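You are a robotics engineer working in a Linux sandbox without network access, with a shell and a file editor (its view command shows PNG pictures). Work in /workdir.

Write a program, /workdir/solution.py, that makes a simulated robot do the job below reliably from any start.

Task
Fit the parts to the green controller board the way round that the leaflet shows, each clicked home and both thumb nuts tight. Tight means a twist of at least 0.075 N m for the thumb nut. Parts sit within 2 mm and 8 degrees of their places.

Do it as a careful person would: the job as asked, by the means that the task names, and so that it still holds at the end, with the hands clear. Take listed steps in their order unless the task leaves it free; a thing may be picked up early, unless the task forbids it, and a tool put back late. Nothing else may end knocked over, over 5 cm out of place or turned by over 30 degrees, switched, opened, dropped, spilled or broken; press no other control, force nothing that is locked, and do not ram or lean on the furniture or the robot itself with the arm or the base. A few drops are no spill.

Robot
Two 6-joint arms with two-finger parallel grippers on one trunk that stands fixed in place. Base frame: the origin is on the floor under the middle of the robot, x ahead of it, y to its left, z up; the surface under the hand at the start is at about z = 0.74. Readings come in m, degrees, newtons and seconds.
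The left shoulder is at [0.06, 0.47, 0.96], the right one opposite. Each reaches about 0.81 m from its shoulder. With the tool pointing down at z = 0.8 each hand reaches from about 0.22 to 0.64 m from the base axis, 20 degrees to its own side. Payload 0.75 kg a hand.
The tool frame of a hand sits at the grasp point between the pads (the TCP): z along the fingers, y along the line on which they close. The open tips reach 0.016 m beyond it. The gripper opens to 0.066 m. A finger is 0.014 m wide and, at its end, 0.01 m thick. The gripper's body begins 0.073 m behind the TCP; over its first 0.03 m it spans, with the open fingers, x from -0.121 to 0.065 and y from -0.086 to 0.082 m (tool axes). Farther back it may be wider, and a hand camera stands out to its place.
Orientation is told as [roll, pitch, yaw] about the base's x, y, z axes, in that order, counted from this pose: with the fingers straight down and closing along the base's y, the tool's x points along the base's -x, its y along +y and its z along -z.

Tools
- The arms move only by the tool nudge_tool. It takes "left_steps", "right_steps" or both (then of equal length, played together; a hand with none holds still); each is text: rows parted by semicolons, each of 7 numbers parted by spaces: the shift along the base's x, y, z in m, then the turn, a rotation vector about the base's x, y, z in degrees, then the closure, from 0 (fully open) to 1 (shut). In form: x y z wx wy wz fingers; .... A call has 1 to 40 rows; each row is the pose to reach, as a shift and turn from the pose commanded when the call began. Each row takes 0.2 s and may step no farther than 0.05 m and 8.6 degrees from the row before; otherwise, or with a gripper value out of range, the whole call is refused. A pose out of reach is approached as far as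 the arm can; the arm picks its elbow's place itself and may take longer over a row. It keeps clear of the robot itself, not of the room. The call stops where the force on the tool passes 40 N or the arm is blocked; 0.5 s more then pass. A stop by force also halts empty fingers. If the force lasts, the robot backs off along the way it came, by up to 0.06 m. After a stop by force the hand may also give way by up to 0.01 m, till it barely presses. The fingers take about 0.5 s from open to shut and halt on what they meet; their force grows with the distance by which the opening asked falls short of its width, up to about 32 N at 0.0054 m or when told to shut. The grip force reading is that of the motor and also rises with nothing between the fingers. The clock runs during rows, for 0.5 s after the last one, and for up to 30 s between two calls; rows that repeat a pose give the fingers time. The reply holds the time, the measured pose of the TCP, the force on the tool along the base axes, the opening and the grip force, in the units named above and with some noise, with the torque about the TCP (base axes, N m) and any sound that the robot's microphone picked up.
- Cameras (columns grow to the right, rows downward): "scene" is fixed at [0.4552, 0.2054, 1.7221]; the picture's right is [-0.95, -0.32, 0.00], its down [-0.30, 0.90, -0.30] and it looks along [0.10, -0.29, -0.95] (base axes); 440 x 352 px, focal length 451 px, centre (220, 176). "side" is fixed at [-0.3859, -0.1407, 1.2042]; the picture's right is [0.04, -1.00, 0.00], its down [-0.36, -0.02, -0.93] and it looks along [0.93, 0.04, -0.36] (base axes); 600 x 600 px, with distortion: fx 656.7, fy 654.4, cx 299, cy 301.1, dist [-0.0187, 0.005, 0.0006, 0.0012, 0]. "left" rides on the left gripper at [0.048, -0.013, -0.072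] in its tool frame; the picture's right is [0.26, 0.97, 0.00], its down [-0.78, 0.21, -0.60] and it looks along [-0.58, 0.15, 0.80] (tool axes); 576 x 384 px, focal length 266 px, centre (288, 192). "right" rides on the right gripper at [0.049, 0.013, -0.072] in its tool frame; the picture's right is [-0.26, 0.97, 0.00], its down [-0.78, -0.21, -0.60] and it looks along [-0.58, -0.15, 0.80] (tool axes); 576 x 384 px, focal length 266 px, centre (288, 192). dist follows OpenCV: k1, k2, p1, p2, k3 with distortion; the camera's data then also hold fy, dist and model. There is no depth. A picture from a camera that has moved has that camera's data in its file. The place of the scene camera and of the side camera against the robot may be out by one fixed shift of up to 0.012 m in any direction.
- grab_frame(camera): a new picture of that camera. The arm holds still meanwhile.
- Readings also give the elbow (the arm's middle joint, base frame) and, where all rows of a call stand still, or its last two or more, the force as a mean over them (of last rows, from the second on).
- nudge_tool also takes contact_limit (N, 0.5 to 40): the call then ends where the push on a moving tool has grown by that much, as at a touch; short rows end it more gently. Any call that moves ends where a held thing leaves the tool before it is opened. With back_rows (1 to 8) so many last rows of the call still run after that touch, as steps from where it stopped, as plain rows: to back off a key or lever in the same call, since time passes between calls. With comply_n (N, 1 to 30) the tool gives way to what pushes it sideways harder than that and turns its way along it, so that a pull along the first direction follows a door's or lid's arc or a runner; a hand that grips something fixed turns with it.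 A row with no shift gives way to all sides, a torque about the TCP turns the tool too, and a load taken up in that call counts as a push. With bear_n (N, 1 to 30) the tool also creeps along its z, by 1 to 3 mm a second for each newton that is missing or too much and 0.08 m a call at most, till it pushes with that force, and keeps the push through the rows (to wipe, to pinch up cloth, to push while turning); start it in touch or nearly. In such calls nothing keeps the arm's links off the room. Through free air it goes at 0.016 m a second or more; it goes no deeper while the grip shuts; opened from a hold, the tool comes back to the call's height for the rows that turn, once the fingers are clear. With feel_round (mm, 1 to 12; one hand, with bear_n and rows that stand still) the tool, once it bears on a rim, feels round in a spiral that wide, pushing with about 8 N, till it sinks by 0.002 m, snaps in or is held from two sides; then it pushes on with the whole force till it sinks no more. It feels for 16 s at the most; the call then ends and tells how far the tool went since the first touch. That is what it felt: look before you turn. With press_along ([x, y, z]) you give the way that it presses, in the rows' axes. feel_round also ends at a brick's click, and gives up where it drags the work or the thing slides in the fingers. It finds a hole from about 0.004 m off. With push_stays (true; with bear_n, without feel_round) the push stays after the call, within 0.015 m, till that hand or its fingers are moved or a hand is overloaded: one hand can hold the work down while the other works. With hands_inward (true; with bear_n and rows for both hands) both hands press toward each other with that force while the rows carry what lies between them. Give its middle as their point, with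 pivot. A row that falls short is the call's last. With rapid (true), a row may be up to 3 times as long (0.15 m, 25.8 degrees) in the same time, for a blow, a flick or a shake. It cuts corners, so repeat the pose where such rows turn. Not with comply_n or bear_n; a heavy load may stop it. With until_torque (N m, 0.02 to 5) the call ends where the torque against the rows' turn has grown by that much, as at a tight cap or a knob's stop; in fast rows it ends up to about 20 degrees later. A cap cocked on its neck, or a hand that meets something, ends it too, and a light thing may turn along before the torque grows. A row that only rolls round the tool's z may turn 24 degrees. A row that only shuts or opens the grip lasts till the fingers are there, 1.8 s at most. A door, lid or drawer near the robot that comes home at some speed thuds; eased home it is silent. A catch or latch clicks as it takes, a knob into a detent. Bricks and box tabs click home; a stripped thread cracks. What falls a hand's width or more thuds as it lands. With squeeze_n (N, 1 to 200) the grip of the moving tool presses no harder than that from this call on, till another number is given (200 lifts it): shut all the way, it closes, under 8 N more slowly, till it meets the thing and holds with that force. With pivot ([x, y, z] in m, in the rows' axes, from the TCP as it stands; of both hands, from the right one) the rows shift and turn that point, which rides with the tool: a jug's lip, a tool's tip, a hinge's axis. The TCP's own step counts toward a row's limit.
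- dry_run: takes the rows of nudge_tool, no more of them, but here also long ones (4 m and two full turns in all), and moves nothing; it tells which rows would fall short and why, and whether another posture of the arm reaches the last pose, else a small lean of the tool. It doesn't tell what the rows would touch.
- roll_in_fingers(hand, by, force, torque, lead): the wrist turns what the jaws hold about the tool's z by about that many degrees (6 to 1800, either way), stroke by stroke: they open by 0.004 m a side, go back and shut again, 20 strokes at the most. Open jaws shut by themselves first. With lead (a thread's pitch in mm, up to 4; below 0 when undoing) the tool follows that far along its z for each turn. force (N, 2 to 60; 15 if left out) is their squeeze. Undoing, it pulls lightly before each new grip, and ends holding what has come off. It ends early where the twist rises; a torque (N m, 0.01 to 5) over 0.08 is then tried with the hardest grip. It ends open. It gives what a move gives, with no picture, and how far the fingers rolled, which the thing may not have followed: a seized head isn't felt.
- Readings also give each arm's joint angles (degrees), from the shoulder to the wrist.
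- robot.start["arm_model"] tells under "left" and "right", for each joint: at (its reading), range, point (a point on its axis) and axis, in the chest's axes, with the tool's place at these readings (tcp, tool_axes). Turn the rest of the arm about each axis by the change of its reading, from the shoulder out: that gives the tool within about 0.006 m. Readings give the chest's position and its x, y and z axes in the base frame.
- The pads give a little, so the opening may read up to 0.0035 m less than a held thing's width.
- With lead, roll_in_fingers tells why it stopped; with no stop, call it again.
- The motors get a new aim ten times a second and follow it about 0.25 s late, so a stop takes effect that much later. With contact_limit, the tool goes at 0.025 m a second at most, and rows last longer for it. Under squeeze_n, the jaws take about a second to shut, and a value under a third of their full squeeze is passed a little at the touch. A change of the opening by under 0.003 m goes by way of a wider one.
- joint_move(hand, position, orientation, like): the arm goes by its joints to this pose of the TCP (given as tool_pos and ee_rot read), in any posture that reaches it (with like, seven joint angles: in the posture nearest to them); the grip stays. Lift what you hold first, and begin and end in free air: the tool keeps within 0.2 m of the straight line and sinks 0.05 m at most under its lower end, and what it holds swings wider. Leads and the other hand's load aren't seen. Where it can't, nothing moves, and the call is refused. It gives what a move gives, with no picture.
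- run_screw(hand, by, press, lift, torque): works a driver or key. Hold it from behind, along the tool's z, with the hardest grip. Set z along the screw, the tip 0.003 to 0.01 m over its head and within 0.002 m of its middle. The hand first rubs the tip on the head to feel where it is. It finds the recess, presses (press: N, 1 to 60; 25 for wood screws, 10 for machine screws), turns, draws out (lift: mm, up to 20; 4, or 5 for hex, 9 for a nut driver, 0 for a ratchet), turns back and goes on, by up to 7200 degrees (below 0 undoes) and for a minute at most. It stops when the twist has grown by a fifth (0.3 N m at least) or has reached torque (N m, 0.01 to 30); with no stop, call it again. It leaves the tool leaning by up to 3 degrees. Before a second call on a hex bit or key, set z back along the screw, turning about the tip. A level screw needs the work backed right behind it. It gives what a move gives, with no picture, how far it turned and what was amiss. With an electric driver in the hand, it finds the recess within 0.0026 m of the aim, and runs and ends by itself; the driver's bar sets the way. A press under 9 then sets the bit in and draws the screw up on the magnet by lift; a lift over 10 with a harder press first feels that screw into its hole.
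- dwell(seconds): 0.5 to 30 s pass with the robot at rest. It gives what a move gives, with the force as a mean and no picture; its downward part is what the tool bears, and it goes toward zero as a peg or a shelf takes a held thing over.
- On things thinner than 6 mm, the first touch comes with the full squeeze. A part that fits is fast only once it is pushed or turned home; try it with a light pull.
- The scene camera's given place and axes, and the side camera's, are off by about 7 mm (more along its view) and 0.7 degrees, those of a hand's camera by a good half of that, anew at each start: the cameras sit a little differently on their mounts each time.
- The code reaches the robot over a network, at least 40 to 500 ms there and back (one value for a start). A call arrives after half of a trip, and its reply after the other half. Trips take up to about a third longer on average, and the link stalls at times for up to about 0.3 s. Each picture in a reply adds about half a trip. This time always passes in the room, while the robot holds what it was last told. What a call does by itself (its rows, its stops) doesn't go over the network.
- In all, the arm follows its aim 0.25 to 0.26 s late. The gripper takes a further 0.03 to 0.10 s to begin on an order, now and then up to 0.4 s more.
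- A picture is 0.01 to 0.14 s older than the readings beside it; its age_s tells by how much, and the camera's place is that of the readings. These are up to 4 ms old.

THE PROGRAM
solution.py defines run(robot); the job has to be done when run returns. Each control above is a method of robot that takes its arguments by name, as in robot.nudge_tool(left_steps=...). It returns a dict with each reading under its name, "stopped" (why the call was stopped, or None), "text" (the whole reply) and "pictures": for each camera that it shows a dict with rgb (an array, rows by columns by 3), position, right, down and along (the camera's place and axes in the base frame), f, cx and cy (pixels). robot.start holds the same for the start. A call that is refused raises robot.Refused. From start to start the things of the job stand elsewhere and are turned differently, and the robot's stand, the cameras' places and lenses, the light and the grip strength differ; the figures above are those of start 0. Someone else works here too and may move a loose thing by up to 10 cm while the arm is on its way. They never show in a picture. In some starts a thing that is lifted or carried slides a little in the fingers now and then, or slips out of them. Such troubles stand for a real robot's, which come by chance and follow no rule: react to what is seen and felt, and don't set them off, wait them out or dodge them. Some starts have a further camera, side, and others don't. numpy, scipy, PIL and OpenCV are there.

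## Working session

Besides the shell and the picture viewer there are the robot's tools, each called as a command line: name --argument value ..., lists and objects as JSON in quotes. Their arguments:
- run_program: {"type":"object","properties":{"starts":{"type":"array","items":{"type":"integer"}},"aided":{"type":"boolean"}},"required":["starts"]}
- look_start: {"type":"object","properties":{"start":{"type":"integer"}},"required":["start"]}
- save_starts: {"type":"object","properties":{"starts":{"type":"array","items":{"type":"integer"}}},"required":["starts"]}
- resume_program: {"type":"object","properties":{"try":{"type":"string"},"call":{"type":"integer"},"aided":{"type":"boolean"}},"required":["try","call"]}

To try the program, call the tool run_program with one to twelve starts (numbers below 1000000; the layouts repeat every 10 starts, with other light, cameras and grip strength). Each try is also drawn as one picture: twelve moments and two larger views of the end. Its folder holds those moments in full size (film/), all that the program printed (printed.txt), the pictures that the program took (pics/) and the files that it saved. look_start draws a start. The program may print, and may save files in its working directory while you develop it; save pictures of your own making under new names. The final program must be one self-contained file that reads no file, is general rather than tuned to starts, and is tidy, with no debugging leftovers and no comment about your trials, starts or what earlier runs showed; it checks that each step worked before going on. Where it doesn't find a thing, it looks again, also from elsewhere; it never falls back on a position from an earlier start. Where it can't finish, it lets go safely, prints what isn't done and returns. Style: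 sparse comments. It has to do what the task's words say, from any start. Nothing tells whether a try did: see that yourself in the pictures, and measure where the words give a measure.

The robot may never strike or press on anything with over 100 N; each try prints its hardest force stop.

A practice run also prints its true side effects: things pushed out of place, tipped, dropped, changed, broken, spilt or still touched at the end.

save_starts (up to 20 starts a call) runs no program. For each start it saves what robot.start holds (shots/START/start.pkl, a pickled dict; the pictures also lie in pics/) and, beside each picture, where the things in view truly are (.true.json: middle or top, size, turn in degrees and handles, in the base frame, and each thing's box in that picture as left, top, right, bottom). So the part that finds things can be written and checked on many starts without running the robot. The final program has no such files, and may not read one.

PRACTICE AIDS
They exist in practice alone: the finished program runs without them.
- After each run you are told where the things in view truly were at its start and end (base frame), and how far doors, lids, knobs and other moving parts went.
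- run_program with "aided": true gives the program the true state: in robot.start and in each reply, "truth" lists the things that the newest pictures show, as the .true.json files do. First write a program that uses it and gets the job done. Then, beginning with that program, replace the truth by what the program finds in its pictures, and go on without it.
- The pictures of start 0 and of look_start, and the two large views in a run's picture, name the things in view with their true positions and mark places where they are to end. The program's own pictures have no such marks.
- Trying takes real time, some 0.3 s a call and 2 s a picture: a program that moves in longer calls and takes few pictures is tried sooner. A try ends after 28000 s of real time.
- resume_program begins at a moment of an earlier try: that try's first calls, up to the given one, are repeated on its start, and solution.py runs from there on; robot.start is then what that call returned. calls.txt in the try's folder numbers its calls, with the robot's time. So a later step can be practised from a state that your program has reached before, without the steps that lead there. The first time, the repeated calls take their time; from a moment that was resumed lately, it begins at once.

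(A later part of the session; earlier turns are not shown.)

```bash
cd /workdir; cat src/match.py src/board.py
```

```text
from view import *

OPPONENT = np.array([[0.71, -0.71, 0], [0.41, 0.41, -0.82]], np.float32).T


def features(rgb):
    """Hue and edge direction, which both change little with the light."""
    tint = rgb @ OPPONENT / (rgb.mean(2, keepdims=True) + 0.12)
    logs = np.log(rgb + 0.08)
    gx, gy = (cv2.Sobel(logs, cv2.CV_32F, *order, scale=1 / 8) for order in ((1, 0), (0, 1)))
    xx, yy, xy = ((a * b).sum(2) for a, b in ((gx, gx), (gy, gy), (gx, gy)))
    edges = np.dstack([xx - yy, 2 * xy]) / (xx + yy + EDGE_FLOOR)[..., None]
    return np.dstack([tint * 0.9 / np.sqrt(0.3 + (tint ** 2).sum(2, keepdims=True)), edges * EDGE_WEIGHT])


EDGE_FLOOR, EDGE_WEIGHT = 0.008, 0.7


class Patch:
    """A piece of a picture round a point, as a camera turned towards that point would show it."""

    def __init__(self, view, camera, centre, radius, cell):
        ahead = centre - camera[:3, 3]
        self.distance = norm(ahead)
        right = np.cross(camera[:3, 1], ahead)
        right /= norm(right)
        ahead = ahead / self.distance
        self.frame = pose(np.array([right, np.cross(ahead, right), ahead]).T, camera[:3, 3])
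        self.cell = max(cell, 0.8 * self.distance / FOCAL)
        self.half = int(radius / self.cell) + 3
        self.ticks = np.arange(-self.half, self.half + 1) * self.cell / self.distance
        u, v = np.meshgrid(self.ticks, self.ticks)
        pixels = project(camera, apply(self.frame, np.dstack([u, v, np.ones_like(u)])))
        soft = 0.5 * self.cell * FOCAL / self.distance
        self.rgb = sample(blur(view.image(), soft), pixels) / view.white
        self.usable = sample(view.clear(), pixels, cv2.BORDER_CONSTANT)[..., None]
        self.rgb /= np.percentile(self.rgb.mean(2), 60) + 1e-3
        self.features = features(blur(self.rgb, 0.5)) * self.usable

    def draw(self, shape, T):
        """The shape's picture, and the row and column of its corner."""
        place = inv(self.frame) @ T
        corners = apply(place, shape.corners)
        cells = corners[:, 1::-1] / corners[:, 2:] * self.distance / self.cell + self.half
        low, high = np.floor(cells.min(0)).astype(int) - 3, np.ceil(cells.max(0)).astype(int) + 4
        v, u = ((np.arange(a, b, 0.5, dtype=np.float32) - 0.25 - self.half) * self.cell / self.distance
                for a, b in zip(low, high))
        return blur(cv2.resize(shape.draw(place, u, v), None, fx=0.5, fy=0.5, interpolation=cv2.INTER_AREA), 0.75), low

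    def scores(self, shape, T, reach):
        """How well the shape matches for each shift of up to reach cells."""
        picture, corner = self.draw(shape, T)
        wanted = features(picture)
        size = (wanted.shape[1] + 2 * reach, wanted.shape[0] + 2 * reach)
        shift = np.float32([[1, 0, reach - corner[1]], [0, 1, reach - corner[0]]])
        seen, usable = (cv2.warpAffine(image, shift, size, flags=cv2.INTER_NEAREST)
                        for image in (self.features, self.usable))
        energy = cv2.matchTemplate(usable, (wanted ** 2).sum(2), cv2.TM_CCORR)
        return (2 * cv2.matchTemplate(seen, wanted, cv2.TM_CCORR) - 0.6 * energy) * self.cell ** 2, energy * self.cell ** 2

    def cells(self, points):
        p = apply(inv(self.frame), points)
        return p[..., :2] / p[..., 2:] * self.distance / self.cell


def score_shifts(shape, T, patches, shifts):
    """The match for each shift of the shape, summed over the patches."""
    total = 0
    centre = apply(T, shape.centre)
    for patch in patches:
        moves = patch.cells(centre + shifts) - patch.cells(centre)
        reach = int(np.abs(moves).max()) + 3
        scores, energy = patch.scores(shape, T, reach)
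        total = total + cv2.remap(scores, (moves + reach).astype(np.float32), None, cv2.INTER_CUBIC)
    return total / len(patches)


def level_grid(reach, step):
    ticks = np.arange(-reach, reach + step / 2, step)
    x, y = np.meshgrid(ticks, ticks)
    return np.dstack([x, y, 0 * x])


def turned(T, centre, turn):
    return pose(None, centre) @ pose(rotation(turn)) @ pose(None, -centre) @ T


def best_shift(shape, T, patches, shifts):
    scores = score_shifts(shape, T, patches, shifts)
    best = np.unravel_index(scores.argmax(), scores.shape)
    return scores[best], shifted(T, shifts[best])


def best_turn(shape, T, patches, shifts, axis, angles):
    centre = apply(T, shape.centre)
    return [best_shift(shape, turned(T, centre, np.multiply(axis, angle)), patches, shifts) for angle in angles]


def refine(shape, T, patches, shifts, axis=(0, 0, 1), steps=(8, 4)):
    for step in steps if shape.period else ():
        trials = best_turn(shape, T, patches, shifts, axis, (-step, 0, step))
        a, b, c = (score for score, _ in trials)
        turn = step * np.clip((c - a) / max(2 * (2 * b - a - c), 1e-6), -1.2, 1.2)
        T = best_turn(shape, trials[1][1], patches, shifts, axis, [turn])[0][1]
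    return best_shift(shape, T, patches, shifts)


def search(shape, T, views, reach):
    """The poses on its level near T that match best, each with its score."""
    centre = apply(T, shape.centre)
    cell = shape.radius / 22
    patches = [Patch(view, view.camera, centre, shape.radius + reach, cell) for view in views]
    angles = np.arange(0, shape.period or 1, 12)
    trials = best_turn(shape, T, patches, level_grid(reach, cell), (0, 0, 1), angles)
    scores = np.array([score for score, _ in trials])
    peaks = [i for i in np.argsort(-scores) if scores[i] >= max(np.roll(scores, 1)[i], np.roll(scores, -1)[i])]
    patches = [Patch(view, view.camera, apply(trials[peaks[0]][1], shape.centre), shape.radius + 4,
                     shape.radius / 45) for view in views]
    return sorted((refine(shape, trials[i][1], patches, level_grid(2.5, 0.1)) for i in peaks[:3]),
                  key=lambda found: -found[0])
from match import *

# The board's frame: origin in the middle of its top, x to the right and y to the back, as on the leaflet.
TABLE, BOARD_TOP = 740.0, 762.5
OUTLINES = [(-84, 47, 24.6, 20.6), (-44, 47, 24.6, 20.6), (-4, 47, 24.6, 20.6), (42, 47, 35.65, 21.7),
            (88, 47, 35.65, 21.7), (-72, 2, 49.8, 23.65), (-16, 2, 27.6, 21.6), (62, -2, 83.6, 37.6)]
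VIAS = np.array([pair.split(',') for pair in """
    -98.1,33.9 -97.8,-14.1 -97.7,-50.5 -96.8,20.9 -95.0,-37.9 -94.0,20.4 -88.1,-27.9 -85.9,-25.0
    -83.6,-13.9 -83.0,35.9 -74.0,17.0 -69.1,-45.7 -68.8,27.9 -68.8,37.5 -64.9,26.6 -64.7,-15.8
    -61.2,-41.8 -60.2,-47.5 -56.6,-41.1 -55.7,-36.6 -55.5,-50.8 -54.6,20.7 -54.3,-34.1 -54.1,-16.9
    -52.3,-48.0 -51.7,-56.1 -51.5,-14.5 -50.8,25.1 -50.5,24.0 -46.6,-15.4 -45.1,27.3 -44.5,19.6
    -43.2,-21.2 -36.8,25.5 -35.3,-23.4 -34.5,-14.4 -33.1,-3.4 -32.6,-28.0 -31.4,-7.8 -29.8,-35.7
    -26.5,-40.8 -26.1,24.1 -24.9,-49.7 -24.1,-36.4 -23.5,53.8 -20.8,-24.4 -20.2,-29.6 -20.2,14.7
    -20.0,-33.8 -17.9,-44.2 -17.0,-55.0 -14.3,30.7 -13.9,-53.3 -12.7,-19.7 -12.1,26.1 -11.7,-37.9
    -9.7,-43.7 -9.1,16.3 -8.7,-32.9 -6.0,22.1 -2.6,14.3 -2.2,-23.8 -1.6,-25.9 1.0,-49.2 2.6,27.1
    4.1,-2.5 4.2,6.1 5.2,-13.5 7.3,-37.1 8.4,-22.7 8.4,34.2 9.8,-15.5 11.0,47.6 12.1,66.2 14.6,37.8
    14.8,-27.9 15.2,3.6 15.5,-15.8 16.8,-0.3 17.2,-17.3 18.0,13.4 18.3,-37.6 18.3,-19.6 18.9,-33.3
    19.7,-28.7 21.4,-35.2 22.9,18.2 24.6,-32.7 35.6,-37.6 36.5,-44.4 41.5,-48.5 45.9,26.3 53.5,-39.4
    55.7,-41.0 60.0,-29.2 60.1,29.6 61.1,63.2 61.4,48.2 62.8,33.7 64.3,-27.6 66.8,-21.7 66.9,65.9
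    67.9,43.5 70.1,28.8 70.1,25.4 71.7,27.9 75.2,-32.2 81.5,-33.8 84.4,-34.2 86.1,-32.6 97.2,28.1
    99.7,-48.2
    """.split()], float)
CELL = 0.5
BOARD_GRID = np.dstack([*np.meshgrid(np.arange(-120, 120, CELL), np.arange(-80, 80, CELL)), np.zeros((320, 480))])


def board_print():
    x, y = BOARD_GRID[..., 0], BOARD_GRID[..., 1]
    marks = np.zeros(x.shape)
    for a, b, length, width in OUTLINES:
        off = np.maximum(np.abs(x - a) - length / 2, np.abs(y - b) - width / 2)
        marks += np.exp(-0.5 * (off / 0.45) ** 2)
    for a, b in VIAS:
        marks += np.exp(-0.5 * ((x - a) ** 2 + (y - b) ** 2) / 0.6 ** 2)
    return marks.clip(0, 1).astype(np.float32)


BOARD_PRINT = board_print()


def laid_flat(view, camera, points, cell):
    """The picture's colours at a grid of points, with the table about white, and where they are in sight."""
    pixels = project(camera, points)
    spacing = np.maximum(*(norm(np.gradient(pixels, axis=axis), axis=2) for axis in (0, 1)))
    usable = sample(view.clear(), pixels, cv2.BORDER_CONSTANT) * (spacing < 8 * cell)
    image = view.image() / view.white
    soft = 0.4 * np.median(spacing[usable > 0]) if usable.any() else 1
    return sample(blur(image, max(soft, 0.3)), pixels) / (np.percentile(image, 75) + 1), usable


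def spot_board(view):
    """How well a green rectangle of the board's size shows, and its pose up to half a turn."""
    camera = view.camera
    ahead = camera[:2, 2] / max(-camera[2, 2], 0.7) * 0.5 * (camera[2, 3] - BOARD_TOP)
    points = level_grid(480, 4) + np.r_[camera[:2, 3] + ahead, BOARD_TOP]
    rgb, usable = laid_flat(view, camera, points, 4)
    green = (rgb[..., 1] - 0.7 * rgb[..., 0] - 0.3 * rgb[..., 2]) / (rgb.mean(2) + 0.1)
    green = (np.clip(green / 0.1 - 2, -1, 1) * usable).astype(np.float32)
    best = (-1, None)
    for yaw in range(0, 180, 3):
        x, y, _ = np.abs(level_grid(160, 4) @ rz(yaw)).transpose(2, 0, 1)
        off = np.maximum(x - 110, y - 68)
        wanted = np.where(off < 0, 1, -1.5 * (off < 22))
        _, score, _, (j, i) = cv2.minMaxLoc(cv2.filter2D(green, -1, wanted / np.abs(wanted).sum(),
                                                         borderType=cv2.BORDER_CONSTANT))
        if score > best[0]:
            best = (score, pose(rz(yaw), points[i, j]))
    return best


def bright_marks(view, camera):
    """The picture laid onto the board's plane, reduced to its small bright marks."""
    pixels = project(camera, BOARD_GRID)
    flat = sample(view.image(), pixels, cv2.BORDER_CONSTANT)
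    ground = cv2.morphologyEx(flat, cv2.MORPH_OPEN, np.ones((9, 9)))
    marks = (flat - ground)[..., 0] / (blur(ground[..., 1], 4) + 20)
    clear = cv2.erode(sample(view.clear(), pixels, cv2.BORDER_CONSTANT), np.ones((5, 5)))
    return marks / np.sqrt(1 + marks ** 2) * clear


def match_patches(view, camera, half, reach, soft):
    """Board points, the pixels where they show, and how firmly in each direction."""
    seen, wanted = blur(bright_marks(view, camera), soft), blur(BOARD_PRINT, soft)
    seen = np.pad(seen, reach)
    points, found, firmness = [], [], []
    for row in np.linspace(half + 20, 300 - half, 280 // half - 1).astype(int):
        for col in np.linspace(half + 20, 460 - half, 440 // half - 1).astype(int):
            patch = wanted[row - half:row + half, col - half:col + half]
            around = seen[row - half:row + half + 2 * reach, col - half:col + half + 2 * reach]
            if patch.sum() < 15 or around.max() < 0.05:
                continue
            score = cv2.matchTemplate(around, patch, cv2.TM_CCOEFF_NORMED)
            _, best, _, (j, i) = cv2.minMaxLoc(score[1:-1, 1:-1])
            s = score[i:i + 3, j:j + 3]
            if best < 0.45 or best < s.max() - 0.01:
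                continue
            slope = np.array([s[1, 2] - s[1, 0], s[2, 1] - s[0, 1]]) / 2
            mixed = (s[0, 2] + s[2, 0] - s[0, 0] - s[2, 2]) / 4
            curve, axes = np.linalg.eigh([[2 * best - s[1, 0] - s[1, 2], mixed],
                                          [mixed, 2 * best - s[0, 1] - s[2, 1]]])
            curve = curve.clip(0)
            shift = np.array([j, i]) + 1 - reach + (axes @ (slope @ axes / (curve + 0.002))).clip(-1, 1)
            weight = patch / patch.sum()
            middle = np.tensordot(weight, BOARD_GRID[row - half:row + half, col - half:col + half], 2)
            points.append(middle[:2])
            found.append(middle + np.r_[shift * CELL, 0])
            firmness.append((axes * np.sqrt(curve * 8) * best ** 2 * soft ** 0.5).T)
    if len(points) < 5:
        return None
    return np.array(points), project(camera, found), np.array(firmness)


def mark_errors(camera, marks):
    points, pixels, firmness = marks
    return np.einsum('nij,nj->ni', firmness, on_level(camera, pixels, 0)[:, :2] - points)


def fit_camera(camera, marks, doubt, noise):
    spread = np.array([1, 1, 1, 0.3, 0.3, 0.3]) * doubt
    x = np.zeros(6)
    for scale in (4 * noise, noise, noise):
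        weights = 1 / np.hypot(1, norm(mark_errors(camera @ twist(x), marks), axis=1, keepdims=True) / scale)
        x = least_squares(lambda x: np.r_[(mark_errors(camera @ twist(x), marks) * weights / noise).ravel(),
                                          x / spread], x, method='lm', x_scale=1.0).x
    return camera @ twist(x)


def register(view, board, doubt):
    """The camera's pose in the board's frame and the marks that fix it, or None."""
    camera = inv(board) @ view.camera
    stages = [(50, 24, 2.5), (36, 10, 1.5), (24, 5, 0.8), (24, 3, 0.6)]
    for half, reach, soft in stages[0 if doubt > 5 else 1 if doubt > 1.5 else 2:]:
        marks = match_patches(view, camera, half, reach, soft)
        if marks is None:
            return None
        camera = fit_camera(camera, marks, doubt, 0.25 * soft)
    good = norm(mark_errors(camera, marks), axis=1) < 0.25
    if good.sum() < max(8, 0.6 * len(good)):
        return None
    return camera, tuple(part[good] for part in marks)


def finger_lines(mount, width):
    """Pixels along the outlines of the open fingers, with their outward normals."""
    pixels, normals = [], []
    for sign in (1, -1):
        near, far = np.array([8.18, sign * width / 2, 15.56]), np.array([-1.52, sign * width / 2, 15.56])
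        back, rising = near + (0, sign * 2.24, 0), np.array([0.2, sign * 0.44, -1])
        inner = np.array([-0.36, sign * 0.1, -1])
        for a, b, outward, count in ((back + 2 * rising, back + 26 * rising, sign, 14),
                                     (0.75 * near + 0.25 * far, 0.25 * near + 0.75 * far, -sign, 4),
                                     (far + 3 * inner, far + 50 * inner, -sign, 24)):
            pixels.append(project(mount, np.linspace(a, b, count)))
            normals.append(np.tile(outward * across(pixels[-1][-1] - pixels[-1][0]), (count, 1)))
    return np.vstack(pixels), np.vstack(normals)


def remount(side, x):
    return pose(rotation(x[3:]) @ MOUNT[side][:3, :3], MOUNT[side][:3, 3] + x[:3])


def find_fingers(hand, views):
    """Find where the camera sits on its mount from the outlines of the open fingers."""
    greys = [view.image().mean(2) for view in views]
    width = np.mean([view.width for view in views])
    brightest = np.log(blur(np.max(greys, 0), 1.5) + 15)

    def contrast(shift, gap):
        pixels, normals = finger_lines(shifted(MOUNT[hand.side], shift), width)
        return (sample(brightest, pixels + gap * normals) - sample(brightest, pixels - gap * normals)).mean()

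    shift = np.zeros(3)
    for step, count in ((2.5, 4), (1.0, 2)):
        trials = shift + step * (np.indices([2 * count + 1] * 3).reshape(3, -1).T - count)
        shift = max(trials, key=lambda trial: contrast(trial, 2 * step))
    hand.mount_shift = np.r_[shift, 0, 0, 0]
    for reach in (7, 5):
        pixels, normals = finger_lines(hand.mount, width)
        t = np.arange(-reach, reach + 0.1, 0.5)
        profile = np.array([sample(grey, pixels[:, None] + normals[:, None] * t[:, None]) for grey in greys])
        dark, light = profile[..., :3].mean(-1), profile[..., -3:].mean(-1)
        share = ((profile - dark[..., None]) / (light - dark + 1e-6)[..., None]).clip(0, 1)
        offsets = np.ma.array(-0.5 * (share - 0.5).sum(-1),
                              mask=(light < 2 * dark + 20) | (profile[..., -6:].std(-1) > 0.1 * light))
        offsets = np.ma.median(offsets, 0)
        hand.outline = (width, pixels + normals * offsets.filled(0)[:, None], ~np.ma.getmaskarray(offsets))
        calibrate(hand)
    return hand.outline[2].sum() > 40 and np.median(np.abs(finger_errors(hand, hand.mount))) < 0.5


def finger_errors(hand, mount):
    width, found, good = hand.outline
    pixels, normals = finger_lines(mount, width)
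    return ((found - pixels) * normals).sum(1)[good]


def calibrate(hand, board=None, move_board=False):
    """Fit the joints' zero errors and the camera's mount to all that the hand has seen."""
    def placed(x):
        return shifted(board, x[12:15]) @ pose(rz(x[15]))

    def errors(x):
        mount = remount(hand.side, x[6:12])
        parts = [finger_errors(hand, mount) / 0.6, x[:6] / (0.1 if move_board else 1, 0.5, 0.5, 3, 3, 3),
                 x[6:12] / (4, 4, 4, 0.25, 0.25, 0.25)]
        for joints, marks in hand.sightings:
            camera = inv(placed(x)) @ forward(hand.side, joints + x[:6]) @ mount
            parts.append(mark_errors(camera, marks).ravel() * 20 / np.sqrt(len(marks[0]) + 10))
        if move_board:
            return np.concatenate(parts + [x[12:] / 100, [(placed(x)[2, 3] - BOARD_TOP) / 0.2]])
        return np.concatenate(parts + [x[12:] * 1000])

    x = least_squares(errors, np.r_[hand.offsets, hand.mount_shift, np.zeros(4)], loss='soft_l1', max_nfev=40,
                      x_scale='jac').x
    hand.offsets, hand.mount_shift = x[:6], x[6:12]
    return placed(x) if move_board else board
```

```bash
cd /workdir; cat src/hand.py src/scene.py
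```

```text
from board import *

OPEN = 66.0
JOINT_RANGE = np.array([[-120, -60, 22, -85, 14, -170], [120, 69, 160, 85, 122, 170]])
STIFFNESS = np.array([3, 6, 6, 1, 3, 0.5])  # N m a degree


class Setback(Exception):
    """A step did not work as planned."""


class Hand:
    """One arm with its gripper and camera. Poses are true ones, unless called command or reading."""

    def __init__(self, robot, side):
        self.robot, self.side, self.reply = robot, side, robot.start
        self.offsets, self.mount_shift, self.sightings = np.zeros(6), np.zeros(6), []
        self.closure, self.way = 0.0, np.ones(6)
        self.take_stock()

    def take_stock(self):
        self.command, self.aim = self.reading, self.joints

    @property
    def reading(self):
        turn = Rotation.from_euler('xyz', self.reply[self.side + '_ee_rot'], degrees=True).as_matrix()
        return pose(turn @ DOWN, np.array(self.reply[self.side + '_tool_pos']) * 1000)

    @property
    def joints(self):
        return inverse(self.side, self.reading)

    @property
    def tool(self):
        return self.pose_at(self.joints)

    @property
    def mount(self):
        return remount(self.side, self.mount_shift)

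    @property
    def width(self):
        return self.reply[self.side + '_gripper_width'] * 1000

    @property
    def force(self):
        return np.array(self.reply.get(self.side + '_mean force', self.reply[self.side + '_force']))

    def heard(self, *sounds):
        lines = [line for line in self.reply['text'].splitlines() if line.startswith('heard')]
        return any(sound in line for sound in sounds for line in lines)

    def pose_at(self, q):
        return forward(self.side, q + self.offsets)

    def solve(self, T):
        return inverse(self.side, T) - self.offsets

    def reaches(self, T):
        q = self.solve(T)
        return bool(np.all(q > JOINT_RANGE[0]) and np.all(q < JOINT_RANGE[1]))

    def outward(self, point):
        d = (point - SHOULDER[self.side]) * (1, 1, 0)
        return d / norm(d)

    def lead(self, q):
        """How far each joint's command must lead it to overcome friction on the way to q."""
        self.way = np.where(np.abs(q - self.aim) > 0.02, np.sign(q - self.aim), self.way)
        self.aim = q
        span = norm((forward(self.side, q)[:3, 3] - SHOULDER[self.side])[:2])
        return np.where(self.way > 0, (0.12, -0.25, 0.1, 0.15, 0.15, 0.15),
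                        (-0.12, -min(0.3 + 0.0045 * span, 2.9), -0.65, -0.15, -0.2, -0.15))

    def rows(self, commands):
        return ';'.join(' '.join('%.6f' % v for v in (*(T - self.command)[:3, 3] / 1000,
                                                      *rotvec(T @ inv(self.command)), self.closure))
                        for T in commands)

    def send(self, commands, **options):
        for first in range(0, len(commands), 40):
            batch = commands[first:first + 40]
            self.reply = self.robot.nudge_tool(**{self.side + '_steps': self.rows(batch)}, **options)
            self.command = batch[-1]
            if self.reply['stopped'] or 'out of reach' in self.reply['text']:
                self.take_stock()
                raise Setback('the arm stopped short: %s' % (self.reply['stopped'] or 'out of reach'))

    def jump(self, q):
        """Go by the robot's own joint move, which also tells exactly where the command is."""
        command = forward(self.side, q)
        angles = Rotation.from_matrix(command[:3, :3] @ DOWN).as_euler('xyz', degrees=True)
        self.reply = self.robot.joint_move(hand=self.side, position=list(command[:3, 3] / 1000),
                                           orientation=list(angles))
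        self.take_stock()
        if self.reply['stopped']:
            raise Setback('the arm stopped short: %s' % self.reply['stopped'])
        self.command = command

    def sweep(self, aims, push=0.0, hold=0, **options):
        """Turn the joints through the aims, pushing down with push newtons at the end."""
        commands, a = [], inverse(self.side, self.command)
        for q in aims:
            b = q + self.lead(q)
            if push:
                b -= np.degrees(jacobian(self.side, q)[2]) / 1000 * push / STIFFNESS
            fine = [forward(self.side, joints) for joints in np.linspace(a, b, 11)]
            steps = np.array([untwist(inv(A) @ B) for A, B in zip(fine, fine[1:])])
            count = int(10 * max(norm(steps[:, :3], axis=1).max() / 42, norm(steps[:, 3:], axis=1).max() / 8)) + 1
            commands += [forward(self.side, joints) for joints in np.linspace(a, b, count + 1)[1:]]
            a = b
        self.send(commands + commands[-1:] * hold, **options)

    def straight(self, A, B, pace=15):
        """Joint aims along the straight way from pose A to pose B."""
        shift, turn = (B - A)[:3, 3], rotvec(B @ inv(A))
        count = int(max(norm(shift) / pace, norm(turn) / 6)) + 1
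        shares = np.r_[[0.1 / count] if norm(shift) > 8 else [], np.arange(1, count + 1) / count]
        return [self.solve(pose(rotation(turn * s) @ A[:3, :3], A[:3, 3] + shift * s)) for s in shares]

    def line(self, T, pace=15, **options):
        self.sweep(self.straight(self.pose_at(self.aim), T, pace), **options)

    def rise(self, height):
        self.line(lifted(self.pose_at(self.aim), height))

    def descend(self, T, heights, tolerance=0.5):
        """Come down on T in steps. The wrist, which has little friction, takes up the sideways error."""
        trim, free = np.zeros(6), [1, 3, 4]
        for step, height in enumerate([*heights, 0, 0, 0, 0, 0]):
            goal = lifted(T, height)
            q = self.solve(goal) + trim
            if -0.15 < q[1] - self.aim[1] < 0 < self.way[1]:
                q[1] = self.aim[1]
            self.sweep([q], hold=1)
            error = (goal - self.tool)[:3, 3]
            if step >= len(heights) and norm(error * (1, 1, 0.6)) < tolerance:
                break
            J = jacobian(self.side, q)[:3, free]
            trim[free] = np.clip(trim[free] + 0.75 * np.linalg.solve(J.T @ J + 0.3 * np.eye(3), J.T @ error), -1.5, 1.5)
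        return error

    def grip(self, width, **options):
        self.closure = float(np.clip(1 - width / OPEN, 0, 1))
        self.send([self.command] * 3, **options)

    def look(self):
        return View(self, self.robot.grab_frame(camera=self.side)['pictures'][self.side], self.width)
from hand import *

CRUISE, HIGH, BENCH = 865.0, 1060.0, 445.0
LEAFLET_LEAN = rotation((-27, 0, 0))


def box_skin(low, high, step):
    axes = [np.linspace(a, b, int((b - a) / step) + 2) for a, b in zip(low, high)]
    points = np.stack(np.meshgrid(*axes), -1).reshape(-1, 3)
    return points[((points == low) | (points == high)).any(1)]


BODY = np.vstack([box_skin(*corners, step) for *corners, step in (
    ((-35, -86, -100), (45, 86, -73), 14), ((-121, -38, -130), (65, 38, -73), 14),
    ((-35, -35, -240), (35, 35, -140), 35))])


def finger_points(width):
    ends = np.array([finger(sign, width, 88)[0].reshape(2, 4, 3) for sign in (1, -1)])
    return np.linspace(ends[:, 0], ends[:, 1], 18).reshape(-1, 3)


class Part:
    def __init__(self, name, T, score=0.0):
        self.name, self.shape, self.T, self.score = name, SHAPES[name], T, score

    @property
    def centre(self):
        return apply(self.T, self.shape.centre)


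class Scene:
    """What is known of the room, and moves that keep clear of it."""

    def __init__(self, robot):
        self.hands = [Hand(robot, side) for side in ('left', 'right')]
        self.board = self.leaflet = self.active = None
        self.loose, self.fitted = [], []

    def boxes(self, skip=None):
        boxes = [(pose(), (-2000, -2000, 0), (2000, 2000, TABLE)), (pose(), (-200, -600, 0), (160, 600, 912))]
        if self.board is not None:
            boxes += [(self.board, (-120, -78, -30), (120, 78, -18)), (self.board, (-110, -68, -30), (110, 68, 2))]
            boxes += [(self.board, (x - 3, y - 3, 0), (x + 3, y + 3, 19)) for x, y in ((29, -2), (95, -2), (78, -48))]
            boxes.append(self.leaflet)
        return boxes + [(part.T, part.shape.low, part.shape.high) for part in self.loose + self.fitted
                        if part is not skip]

    def gauge(self, skip=None):
        """A function that tells how far some points keep from everything but skip."""
        frames, lows, highs = (np.array(column, float) for column in zip(*self.boxes(skip)))
        frames = inv(frames)
        turns = frames[:, :3, :3].transpose(1, 0, 2).reshape(-1, 3)
        origins = (frames[:, :3, 3] - (lows + highs) / 2).T[..., None]
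        halves = (highs - lows).T[..., None] / 2

        def gap(points):
            off = np.abs((turns @ points.T).reshape(3, len(frames), -1) + origins) - halves
            return (np.sqrt((off.clip(0) ** 2).sum(0)) + off.max(0).clip(None, 0)).min()
        return gap

    def raised(self, hand, T, z):
        U = lifted(T, max(0, z - T[2, 3]))
        for _ in range(60):
            if hand.reaches(U):
                break
            U = shifted(U, -4 * hand.outward(U[:3, 3]))
        return hand.solve(U)

    def tucked(self, hand, T, z):
        out = hand.outward(T[:3, 3])
        return hand.solve(tool_pose(SHOULDER[hand.side] * (1, 1, 0) + 330 * out + (0, 0, z), heading(out)))

    def route(self, hand, T, skip=None):
        """Joint aims that take the hand to T over everything."""
        A, gap = hand.pose_at(hand.aim), self.gauge(skip)
        points = np.vstack([BODY, finger_points(hand.width)])
        ends = [hand.aim, hand.solve(T)]
        room = min(12, *(gap(apply(hand.pose_at(q), points)) - 2 for q in ends))
        low = [] if norm((T - A)[:3, 3]) > 60 or norm(rotvec(T @ inv(A))) > 25 else [[]]
        over = [[self.raised(hand, U, z) for U in (A, T)] for z in (CRUISE, 930, HIGH)]
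        around = [[over[0][0], self.tucked(hand, A, z), self.tucked(hand, T, z), over[0][1]] for z in (950, HIGH)]
        for between in low + over + around:
            way = [ends[0], *between, ends[1]]
            if all(gap(apply(hand.pose_at(q), points)) > room for a, b in zip(way, way[1:])
                   for q in np.linspace(a, b, int(np.abs(b - a).max() / 5) + 2)):
                return way[1:]
        raise Setback('no clear way')

    def travel(self, hand, T, skip=None, hold=2):
        if self.active not in (None, hand):
            self.park(self.active)
        self.active = hand
        hand.sweep(self.route(hand, T, skip), hold=hold)

    def perch(self, hand, turn=30, span=220, lean=0):
        """A pose high over everything, with the arm turned inward."""
        yaw = turn if hand.side == 'right' else -turn
        return tool_pose(SHOULDER[hand.side] * (1, 1, 0) + rz(yaw) @ (span, 0, HIGH), yaw, lean)

    def room(self, gap, T, points):
        """How far the points of a tool at T keep from things and from the sides of the bench."""
        points = apply(T, points)
        if self.board is None:
            return gap(points)
        return min(gap(points), BENCH - np.abs(apply(inv(self.board), points)[:, 0]).max())

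    def park(self, hand):
        hand.sweep(self.route(hand, self.perch(hand)))
        self.active = None

    def viewpoint(self, hand, point, distance, spins=range(-150, 151, 30), leans=range(-15, 46, 15), floor=0):
        """A pose from which the hand's camera sees the point steeply and clear of the fingers, or None."""
        choices = []
        for lean, spin, aside, stretch in product(leans, spins, (14, 24), (1, 1.2, 1.5, 1.9)):
            R = tool_pose((0, 0, 0), heading(hand.outward(point)), lean)[:3, :3] @ rz(spin)
            sight = ry(-aside)[:, 2]
            T = pose(R, point - R @ (hand.mount[:3, 3] + distance * stretch * sight))
            slant = np.degrees(np.arccos(-(R @ sight)[2]))
            cost = stretch + (max(0, slant - 22) / 25) ** 2 + np.abs(hand.solve(T) - hand.aim).max() / 400
            choices.append((cost + abs(lean) / 200, lifted(T, max(0, floor - T[2, 3]))))
        gap, points = self.gauge(), np.vstack([BODY, finger_points(OPEN)])
        for _, T in sorted(choices, key=lambda choice: choice[0]):
            if hand.reaches(T) and self.room(gap, T, points) > 16:
                return T
        return None

    def look_at(self, hand, point, distance, **choices):
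        T = self.viewpoint(hand, point, distance, **choices)
        if T is None:
            return None
        self.travel(hand, T)
        return hand.look()
```

```bash
cd /workdir; cat src/survey.py solution.py rig.py vis.py
```

```text
from scene import *


def leaflet_frame(offset, yaw):
    return pose(rz(yaw) @ LEAFLET_LEAN, (0, offset, TABLE - BOARD_TOP))


def find_leaflet(views, board):
    """The leaflet as a box: the leaning plane behind the board on which the pictures agree best."""
    def texture(view):
        logs, clear = np.log(view.image().mean(2) + 10), cv2.erode(view.clear(), np.ones((9, 9)))
        detail = blur(logs, 1.5) - blur(logs * clear, 7) / (blur(clear, 7) + 1e-6)
        return np.tanh(detail * 5) * clear

    textures = [(inv(board) @ view.camera, texture(view)) for view in views]
    u, v = np.meshgrid(np.arange(-420, 421, 6.0), np.arange(40, 280, 6.0))

    def agreement(offset, yaw):
        points = apply(leaflet_frame(offset, yaw), np.dstack([u, 0 * u, v]))
        seen = np.array([sample(image, project(camera, points), cv2.BORDER_CONSTANT) for camera, image in textures])
        return (seen.sum(0) ** 2 - (seen ** 2).sum(0)).sum(0), (seen ** 2).sum() * (len(seen) - 1)

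    def score(plane):
        shared, energy = agreement(*plane)
        return shared.sum() / (energy + 100)

    plane = max(((offset, yaw) for offset in range(60, 220, 6) for yaw in range(-28, 29, 4)), key=score)
    for step in (2, 0.7):
        plane = max(((plane[0] + step * i, plane[1] + step * j / 2) for i in range(-2, 3) for j in range(-2, 3)),
                    key=score)
    return plane, score(plane), agreement(*plane)[0]


class Surveyor(Scene):
    def wake(self):
        """Lift both hands clear and find their fingers in their pictures."""
        for attempt in range(4):
            for hand in self.hands:
                if norm((hand.tool - self.perch(hand))[:3, 3]) > 40:
                    try:
                        hand.jump(hand.solve(self.perch(hand)))
                    except (hand.robot.Refused, Setback):
                        pass
        for hand in self.hands:
            hand.grip(OPEN)

    def scan(self, hand, turn, lean):
        self.travel(hand, self.perch(hand, turn, 350, lean))
        return hand.look()

    def find_board(self):
        views = {hand: [self.scan(hand, *way) for way in ((30, 10), (45, -10), (60, 10))] for hand in self.hands}
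        for hand in self.hands:
            if not find_fingers(hand, views[hand]):
                print('fingers?', hand.side)
        spots = sorted((spot_board(view) for hand in self.hands for view in views[hand]), key=lambda s: -s[0])
        for score, board in spots:
            hand = min(self.hands, key=lambda hand: norm(board[:3, 3] - SHOULDER[hand.side]))
            view = self.look_at(hand, board[:3, 3], 330, floor=HIGH, spins=(0,), leans=(0, -10, 10, 20))
            score, board = spot_board(view)
            print('spot', score, board[:3, 3])
            if score > 0.5 and self.study_board(hand, board):
                self.main = hand
                self.helper = self.hands[1 - self.hands.index(hand)]
                return
        raise Setback('the board was not found')

    def study_board(self, hand, board):
        if board[:2, 1] @ board[:2, 3] < 0:
            board = board @ pose(rz(180))
        self.board, self.leaflet = board, (board @ leaflet_frame(20, 0), (-450, 0, 0), (450, 100, 300))
        view = self.look_at(hand, apply(board, (0, -10, 0)), 215)
        score, seen = spot_board(view)
        for turn in (0, 180):
            found = register(view, seen @ pose(rz(turn)), 12)
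            if found:
                break
        else:
            return False
        hand.sightings = [(view.joints, found[1])]
        self.board = calibrate(hand, seen @ pose(rz(turn)), True)
        self.leaflet = (self.board @ leaflet_frame(55, 0), (-450, 0, 0), (450, 100, 300))
        views = [view]
        back = heading(self.board[:3, 1])
        for x, y, distance, yaw, lean in ((50, 0, 200, 0, 0), (-30, 0, 220, 10, 10), (70, -20, 150, -60, 0),
                                          (-50, -10, 160, 40, 25), (40, -30, 150, 90, -12), (0, -20, 140, -20, 10)):
            point = apply(self.board, (x, y, 0))
            spin = wrap(heading(hand.outward(point)) - back - yaw)
            view = self.look_at(hand, point, distance, spins=(spin, spin / 2), leans=(lean, lean + 12, lean + 25))
            found = view and register(view, self.board, 8 if len(hand.sightings) < 3 else 4)
            print(bool(found) and len(found[1][0]), end=' ')
            if found:
                views.append(view)
                hand.sightings.append((view.joints, found[1]))
                self.board = calibrate(hand, self.board, True)
        self.board_views = views
        return len(views) >= 4
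import sys; sys.path.insert(0,'/workdir')
from rig import *
from survey import *
def table_pose(t):
    sh=SHAPES[NAMES[t['name']]]; R=rz(t['yaw']); p=np.array(t['centre'])*1000-R@sh.centre; p[2]=740; return pose(R,p)
def main(R):
    S=Surveyor(R); R.hands={h.side:h for h in S.hands}
    R.tag='find'; S.wake(); S.find_board(); A,B=S.main,S.helper
    print(A.side,A.offsets,A.mount_shift,S.board[:3,3],heading(S.board[:3,0])); R.extra['board']=S.board; R.extra['main']=A.side
    pl,sc,prof=find_leaflet(S.board_views,S.board); print('leaflet',pl,sc)
    S.leaflet=(S.board@leaflet_frame(*pl),(-450,0,0),(450,100,300))
    R.tag='survey'
    for x,y in ((190,-10),(190,-170),(0,-130),(0,-230),(-190,-170),(-190,-10)):
        if S.look_at(A,apply(S.board,(x,y,-10)),250) is None: print('no view',x,y)
    truth={}
    for p in R.pics:
        for t in p['truth']:
            if t['name'] in NAMES: truth[(t['name'],tuple(t['centre']))]=t
    S.loose=[Part(NAMES[t['name']],table_pose(t)) for t in truth.values()]; print(len(S.loose),'parts')
    for part in sorted(S.loose,key=lambda p:heading(A.outward(p.centre))):
        R.tag='close '+part.name
        try:
            S.look_at(A,part.centre,135); q=A.aim[5]-A.aim[3]; S.look_at(A,part.centre,135,spins=[a for a in range(-150,151,30) if abs(wrap(a-q))>75])
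        except Setback as e: print(part.name,part.centre,e)
    R.tag='helper'
    for x,y,spins in ((-50,-10,(120,150)),(-50,-10,(-30,0,30)),(-30,0,(-120,-150))):
        v=S.look_at(B,apply(S.board,(x if A.side=='right' else -x,y,0)),200,spins=spins)
        print('helper',v is not None and norm(v.camera[:3,3]-S.board[:3,3]).round())
    R.extra['hands']={h.side:(h.offsets,h.mount_shift,h.sightings,h.outline) for h in S.hands}
def run(robot):
    R=Rec(robot)
    try: main(R)
    finally: R.save()
"""dev harness: records every call and picture"""
import sys,pickle,time,traceback; sys.path.insert(0,'/workdir/src')
import numpy as np, cv2
np.set_printoptions(precision=2,suppress=True,linewidth=200)
NAMES={'driver module':'driver','plug-in relay':'relay','processor module':'processor','radio module':'radio','display module':'display','thumb nut':'nut','wide terminal block':'wide terminal','narrow terminal block':'narrow terminal','cartridge fuse':'fuse','push-on knob':'knob'}
class Rec:
    def __init__(s,robot):
        s.robot=robot; s.start=robot.start; s.Refused=robot.Refused; s.calls=[]; s.pics=[]; s.tag=''; s.truth=robot.start.get('truth'); s.hands={}; s.extra={}; s.n=0; s.last=robot.start
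    def __getattr__(s,name):
        f=getattr(s.robot,name)
        def g(**k):
            before={h:H.command.copy() for h,H in s.hands.items()}
            r=f(**k); s.n+=1
            if 'truth' in r: s.truth=r['truth']
            if name=='grab_frame':
                c=k['camera']; p=dict(r['pictures'][c]); H=s.hands.get(c)
                p['rgb']=cv2.imencode('.png',p['rgb'])[1].ravel(); p.update(tag=s.tag,cam=c,n=s.n,truth=r.get('truth'))
                if H: p.update(w=H.width,offsets=H.offsets.copy(),mount_shift=H.mount_shift.copy())
                s.pics.append(p)
            else:
                if name!='dry_run': s.last=r
                s.calls.append(dict(name=name,args=k,tag=s.tag,n=s.n,before=before,offsets={h:H.offsets.copy() for h,H in s.hands.items()},reply={a:b for a,b in r.items() if a not in('pictures','arm_model','truth')}))
            return r
        return g
    def save(s): pickle.dump(dict(log=s.pics,calls=s.calls,extra=s.extra),open('log.pkl','wb'))
def news(reply):
    """the reply's lines that are not plain readings"""
    return ' | '.join(l for l in reply['text'].split('\n') if not l.startswith(('left_','right_','chest','clock','left joints','right joints')))
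def load(run):
    L=pickle.load(open(f'/workdir/runs/{run}/log.pkl','rb'))
    for p in L['log']:
        if p['rgb'].ndim==1: p['rgb']=cv2.imdecode(p['rgb'],1)
    return L
"""offline helpers"""
from rig import *
from hand import *
from mont import mont
class H:
    def __init__(s,side,off,d): s.side=side; s.offsets=np.array(off,float); s.mount_shift=np.array(d,float); s.sightings=[]
    mount=Hand.mount
def table_pose(t):
    sh=SHAPES[NAMES[t['name']]]; R=rz(t['yaw']); p=np.array(t['centre'])*1000-R@sh.centre; p[2]=740; return pose(R,p)
def view_of(p,hand=None): return View(hand or H(p['cam'],p['offsets'],p['mount_shift']),p,p.get('w',66))
def overlay(shape,T,view,camera=None,size=200,label='',both=False,extra=3):
    camera=view.camera if camera is None else camera
    P=Patch(view,camera,apply(T,shape.centre),shape.radius+extra,0.1); n=len(P.ticks)
    im=cv2.resize(P.rgb,(size,size),interpolation=cv2.INTER_CUBIC).clip(0); im=(255*(im/max(1.3,np.percentile(im,99))).clip(0,1)**0.7).astype(np.uint8)
    t=((np.arange(size)+.5)/size*n-.5-P.half).astype(np.float32)*P.cell/P.distance
    d=shape.draw(inv(P.frame)@T,t,t); e=(np.abs(d-np.roll(d,1,0)).sum(2)+np.abs(d-np.roll(d,1,1)).sum(2))>0.035
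    o=im.copy(); o[e]=(o[e]*0.45+np.array([140,140,0])).astype(np.uint8)
    out=np.hstack([im,o]) if both else o
    out=np.ascontiguousarray(out[::-1,::-1,::-1]); cv2.putText(out,label,(3,12),0,0.4,(0,0,255),1); return out
```

```bash
cd /workdir; cat sh2.py mont.py plot.py tmp/lay.py tmp/m1.py; tail -5 runs/013_start*/printed.txt runs/012_start6/printed.txt; ls runs/013_start10 runs/013_start10/film
```

```text
import sys,pickle,cv2,numpy as np,argparse
from mont import mont
a=argparse.ArgumentParser(); a.add_argument('f'); a.add_argument('idx',nargs='*'); a.add_argument('-c',type=int,default=3); a.add_argument('-s',type=float,default=1); a.add_argument('-g',type=float); a.add_argument('--crop',type=int,nargs=4); a.add_argument('-r',action='store_true'); a.add_argument('-l',action='store_true')
a=a.parse_args()
L=pickle.load(open(a.f if a.f.endswith('pkl') else f'runs/{a.f}/log.pkl','rb'))['log']
if a.l: print(' '.join(f"{i}:{p['tag']}" for i,p in enumerate(L))); sys.exit()
idx=[]
for t in a.idx: idx+=[int(t)] if t.lstrip('-').isdigit() else [i for i,p in enumerate(L) if all(w in p['tag'] for w in t.split('+'))]
ims=[]
for i in idx:
    im=L[i]['rgb']; im=(cv2.imdecode(im,1) if im.ndim==1 else im)[:,:,::-1].copy()
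    if a.crop: im=im[a.crop[1]:a.crop[3],a.crop[0]:a.crop[2]].copy()
    if a.r: im=im[::-1,::-1].copy()
    if a.g: im=(255*(im/255.)**a.g).astype(np.uint8)
    im=cv2.resize(im,None,fx=a.s,fy=a.s,interpolation=cv2.INTER_CUBIC)
    cv2.putText(im,f"{i} {L[i]['tag']}",(3,12),0,0.45,(0,255,255),1)
    ims.append(im)
mont(ims,cols=a.c)
import sys, cv2, numpy as np
def mont(files, out='tmp/m.png', cols=3, scale=1.0, crop=None, gamma=None, labels=True):
    ims=[]
    for f in files:
        im=cv2.imread(f) if isinstance(f,str) else f
        if crop: im=im[crop[1]:crop[3],crop[0]:crop[2]]
        if gamma: im=(255*(im/255.)**gamma).astype(np.uint8)
        im=cv2.resize(im,None,fx=scale,fy=scale,interpolation=cv2.INTER_CUBIC)
        if labels and isinstance(f,str): cv2.putText(im,f.split('/')[-1][:-4],(3,12),0,0.45,(0,255,255),1)
        ims.append(im)
    h=max(i.shape[0] for i in ims); w=max(i.shape[1] for i in ims)
    rows=(len(ims)+cols-1)//cols
    M=np.zeros((rows*h,min(cols,len(ims))*w,3),np.uint8)
    for k,im in enumerate(ims):
        M[k//cols*h:k//cols*h+im.shape[0],k%cols*w:k%cols*w+im.shape[1]]=im
    cv2.imwrite(out,M)
if __name__=='__main__':
    import argparse
    a=argparse.ArgumentParser(); a.add_argument('files',nargs='+'); a.add_argument('-c',type=int,default=3); a.add_argument('-s',type=float,default=1); a.add_argument('-g',type=float); a.add_argument('--crop',type=int,nargs=4); a.add_argument('-o',default='tmp/m.png')
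    a=a.parse_args(); mont(a.files,a.o,a.c,a.s,a.crop,a.g)
import numpy as np, cv2
COL=[(255,0,0),(0,160,0),(0,0,255),(200,150,0),(200,0,200),(0,150,220),(0,0,0),(120,120,120)]
def plot(series,w=900,h=260,title='',ylim=None,x=None,line=True):
    im=np.full((h,w,3),255,np.uint8); S=[np.asarray(s,float) for s in series]
    lo,hi=ylim or (min(np.nanmin(s) for s in S),max(np.nanmax(s) for s in S)); hi+=1e-9
    X=[np.arange(len(s)) for s in S] if x is None else [np.asarray(a,float) for a in x]
    x0,x1=min(a.min() for a in X),max(a.max() for a in X)+1e-9
    fy=lambda v:int(h-14-(v-lo)/(hi-lo)*(h-30)); fx=lambda v:int(45+(v-x0)/(x1-x0)*(w-55))
    def ticks(a,b):
        st=10**np.floor(np.log10((b-a)/2)); st*=[1,2,5][0 if (b-a)/st<8 else 1 if (b-a)/st<14 else 2]; return np.arange(np.ceil(a/st)*st,b,st)
    for t in ticks(lo,hi): cv2.line(im,(40,fy(t)),(w,fy(t)),(225,225,225)); cv2.putText(im,'%.3g'%round(t,8),(0,fy(t)+4),0,0.38,(0,0,0))
    for t in ticks(x0,x1): cv2.line(im,(fx(t),0),(fx(t),h-12),(235,235,235)); cv2.putText(im,'%.4g'%round(t,8),(fx(t)-8,h-2),0,0.38,(0,0,0))
    for k,(s,a) in enumerate(zip(S,X)):
        P=[(fx(u),fy(v)) for u,v in zip(a,s) if np.isfinite(v)]
        if line: cv2.polylines(im,[np.array(P)],False,COL[k%8],1,cv2.LINE_AA)
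        for p in P: cv2.circle(im,p,2,COL[k%8],-1)
    cv2.putText(im,title,(50,12),0,0.45,(0,0,0)); return im
import sys; sys.path.insert(0,'/workdir')
from vis import *
import json,glob
B={0:(520,-210,-135),1:(500,-210,-135),2:(500,-240,-135),3:(465,-181,-134),4:(526,207,-90),5:(525,210,-90),6:(600,-160,-135),7:(525,210,-90),8:(490,-240,-135),9:(530,-190,-135)}
def things(s):
    out=[]
    for k in (s,s+10):
      for f in glob.glob(f'/workdir/shots/{k}/pics/*.true.json'):
        for t in json.load(open(f))['things']:
            if t['name'] in NAMES or 'leaflet' in t['name']:
                if not any(u['name']==t['name'] and norm(np.subtract(u['centre'],t['centre']))<0.012 for u in out): out.append(t)
    return out
if __name__=='__main__':
  ims=[]
  for s in range(10):
    b=pose(rz(B[s][2]),(*B[s][:2],762.5)); im=np.full((330,400,3),255,np.uint8)
    f=lambda p:tuple(np.round(np.array([200,110])+apply(inv(b),[p[0],p[1],0])[:2]*[.4,-.4]).astype(int).tolist())
    cv2.polylines(im,[np.array([f(apply(b,[x,y,0])) for x,y in((-110,-68),(110,-68),(110,68),(-110,68))])],True,(0,160,0))
    for sd in SHOULDER: cv2.circle(im,f(SHOULDER[sd]),int(595*.4),(200,200,200)); cv2.circle(im,f(SHOULDER[sd]),4,(0,0,0),-1)
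    cv2.line(im,f((160,-470)),f((160,470)),(0,0,0)); P=[]
    for t in things(s):
        c=np.array(t['centre'])*1000
        if 'leaflet' in t['name']: cv2.polylines(im,[np.array([f(c+rz(t['yaw'])@[x,y,0]) for x,y in((-210,-96),(210,-96),(210,96),(-210,96))])],True,(0,0,255))
        else: cv2.circle(im,f(c),4,(255,0,0),-1); cv2.putText(im,NAMES[t['name']][:2],f(c),0,0.35,(0,0,200)); P.append(apply(inv(b),c)[:2])
    P=np.array(P); D=norm(P[:,None]-P,axis=2)+1e3*np.eye(len(P)); print(s,len(P),P.min(0),P.max(0),D.min())
    cv2.putText(im,str(s),(3,15),0,0.6,(0,0,0)); ims.append(im)
  mont(ims,cols=4,out='/workdir/tmp/m.png')
import sys; sys.path.insert(0,'/workdir')
from vis import *
L=load('011_start4'); ims=[]
S=pickle.load(open('shots/4/start.pkl','rb'))
for p in L['log']:
    if not p['tag'].endswith(('above','before')): continue
    name=p['tag'].rsplit(' ',1)[0]; v=view_of(p); sh=SHAPES[name]
    ts=[t for t in p['truth'] if NAMES.get(t['name'])==name]
    if not ts: continue
    t=min(ts,key=lambda t:norm(np.array(t['centre'])*1000-v.tool[:3,3])); P=table_pose(t)
    P=turned(P,SHOULDER['left'],(0,0,0.7))
    t0=time.time(); r=search(sh,shifted(P,(3,-4,0)),[v],10); dt=time.time()-t0
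    print('%-24s %.2fs'%(p['tag'],dt),' '.join('%6.1f %s'%(s,untwist(inv(P)@T)[[0,1,5]].round(1)) for s,T in r))
    ims.append(overlay(sh,r[0][1],v,label=p['tag'],both=True))
mont(ims,cols=4)
runs/013_start10:
calls.txt
film
film.png
log.pkl
pics
printed.txt
solution.py

runs/013_start10/film:
00_0s.png
01_18s.png
02_36s.png
03_61s.png
04_81s.png
05_96s.png
06_121s.png
07_136s.png
08_164s.png
09_202s.png
10_225s.png
11_263s.pngtail: option used in invalid context -- 5
```

View /workdir/start0/pics/000_scene.png

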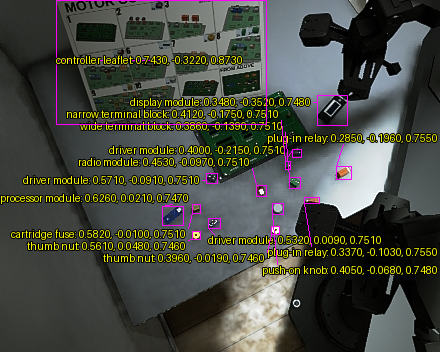

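```bash
cd /workdir; for f in runs/013_start*/printed.txt runs/012_start6/printed.txt; do echo $f; cat $f | cut -c1-220; done; python sh2.py 013_start10 survey -c 3 -s 0.9
```

```text
runs/013_start10/printed.txt
spot 0.7070512771606445 [ 522.03 -222.38  762.5 ]
79 88 49 74 99 85 right [ 0.   -0.16  0.21 -0.06  0.95 -1.46] [ 4.3   0.91 -6.57 -0.05 -0.14  0.27] [ 508.81 -227.05  762.49] -135.11516867528223
leaflet (103.3, -17.0) 0.3711113
14 parts
helper 217.0
helper 311.0
helper 199.0
runs/013_start13/printed.txt
spot 0.6755502223968506 [ 503.56 -202.8   762.5 ]
76 95 60 77 99 77 right [-0.   -0.44  0.63  3.3   1.31 -3.53] [-4.62 -0.07  3.81  0.08  0.24 -0.09] [ 465.23 -181.07  762.46] -134.06922344631846
leaflet (113.3, -8.0) 0.3476887
14 parts
helper 220.0
helper 221.0
helper 196.0
runs/013_start15/printed.txt
spot 0.797977089881897 [528.86 208.76 762.5 ]
95 87 63 53 84 86 left [-0.    0.1  -0.27 -0.01  0.34  1.3 ] [ 1.31  2.34 -1.17 -0.4  -0.48  0.2 ] [524.22 203.3  762.52] -90.3472240087309
leaflet (90.0, -2.0) 0.29753393
14 parts
helper 231.0
helper 269.0
helper 211.0
runs/013_start18/printed.txt
spot 0.716016948223114 [ 523.5 -214.8  762.5]
91 97 59 72 95 85 right [-0.    0.17 -0.46 -0.57  1.97  1.44] [ 6.81  0.8  -2.26 -0.61 -0.16  0.32] [ 509.61 -229.28  762.55] -135.24149886293935
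leaflet (137.3, -17.35) 0.25166842
14 parts
helper 216.0
helper 310.0
helper 196.0
runs/012_start6/printed.txt
spot 0.7483009099960327 [ 582.73 -149.61  762.5 ]
view True 80
view True 77
view True 37
view True 81
view True 90
view True 83
right [-0.   -0.1   0.2  -1.06  0.05  0.38] [ 2.81  0.69 -5.04  0.18 -0.5  -0.32] [ 584.13 -160.02  762.52] -135.26486633170057
leaflet (84.0, -1.0) 0.1947668
14 parts
helper 325.0
helper 194.0
helper 200.0
```

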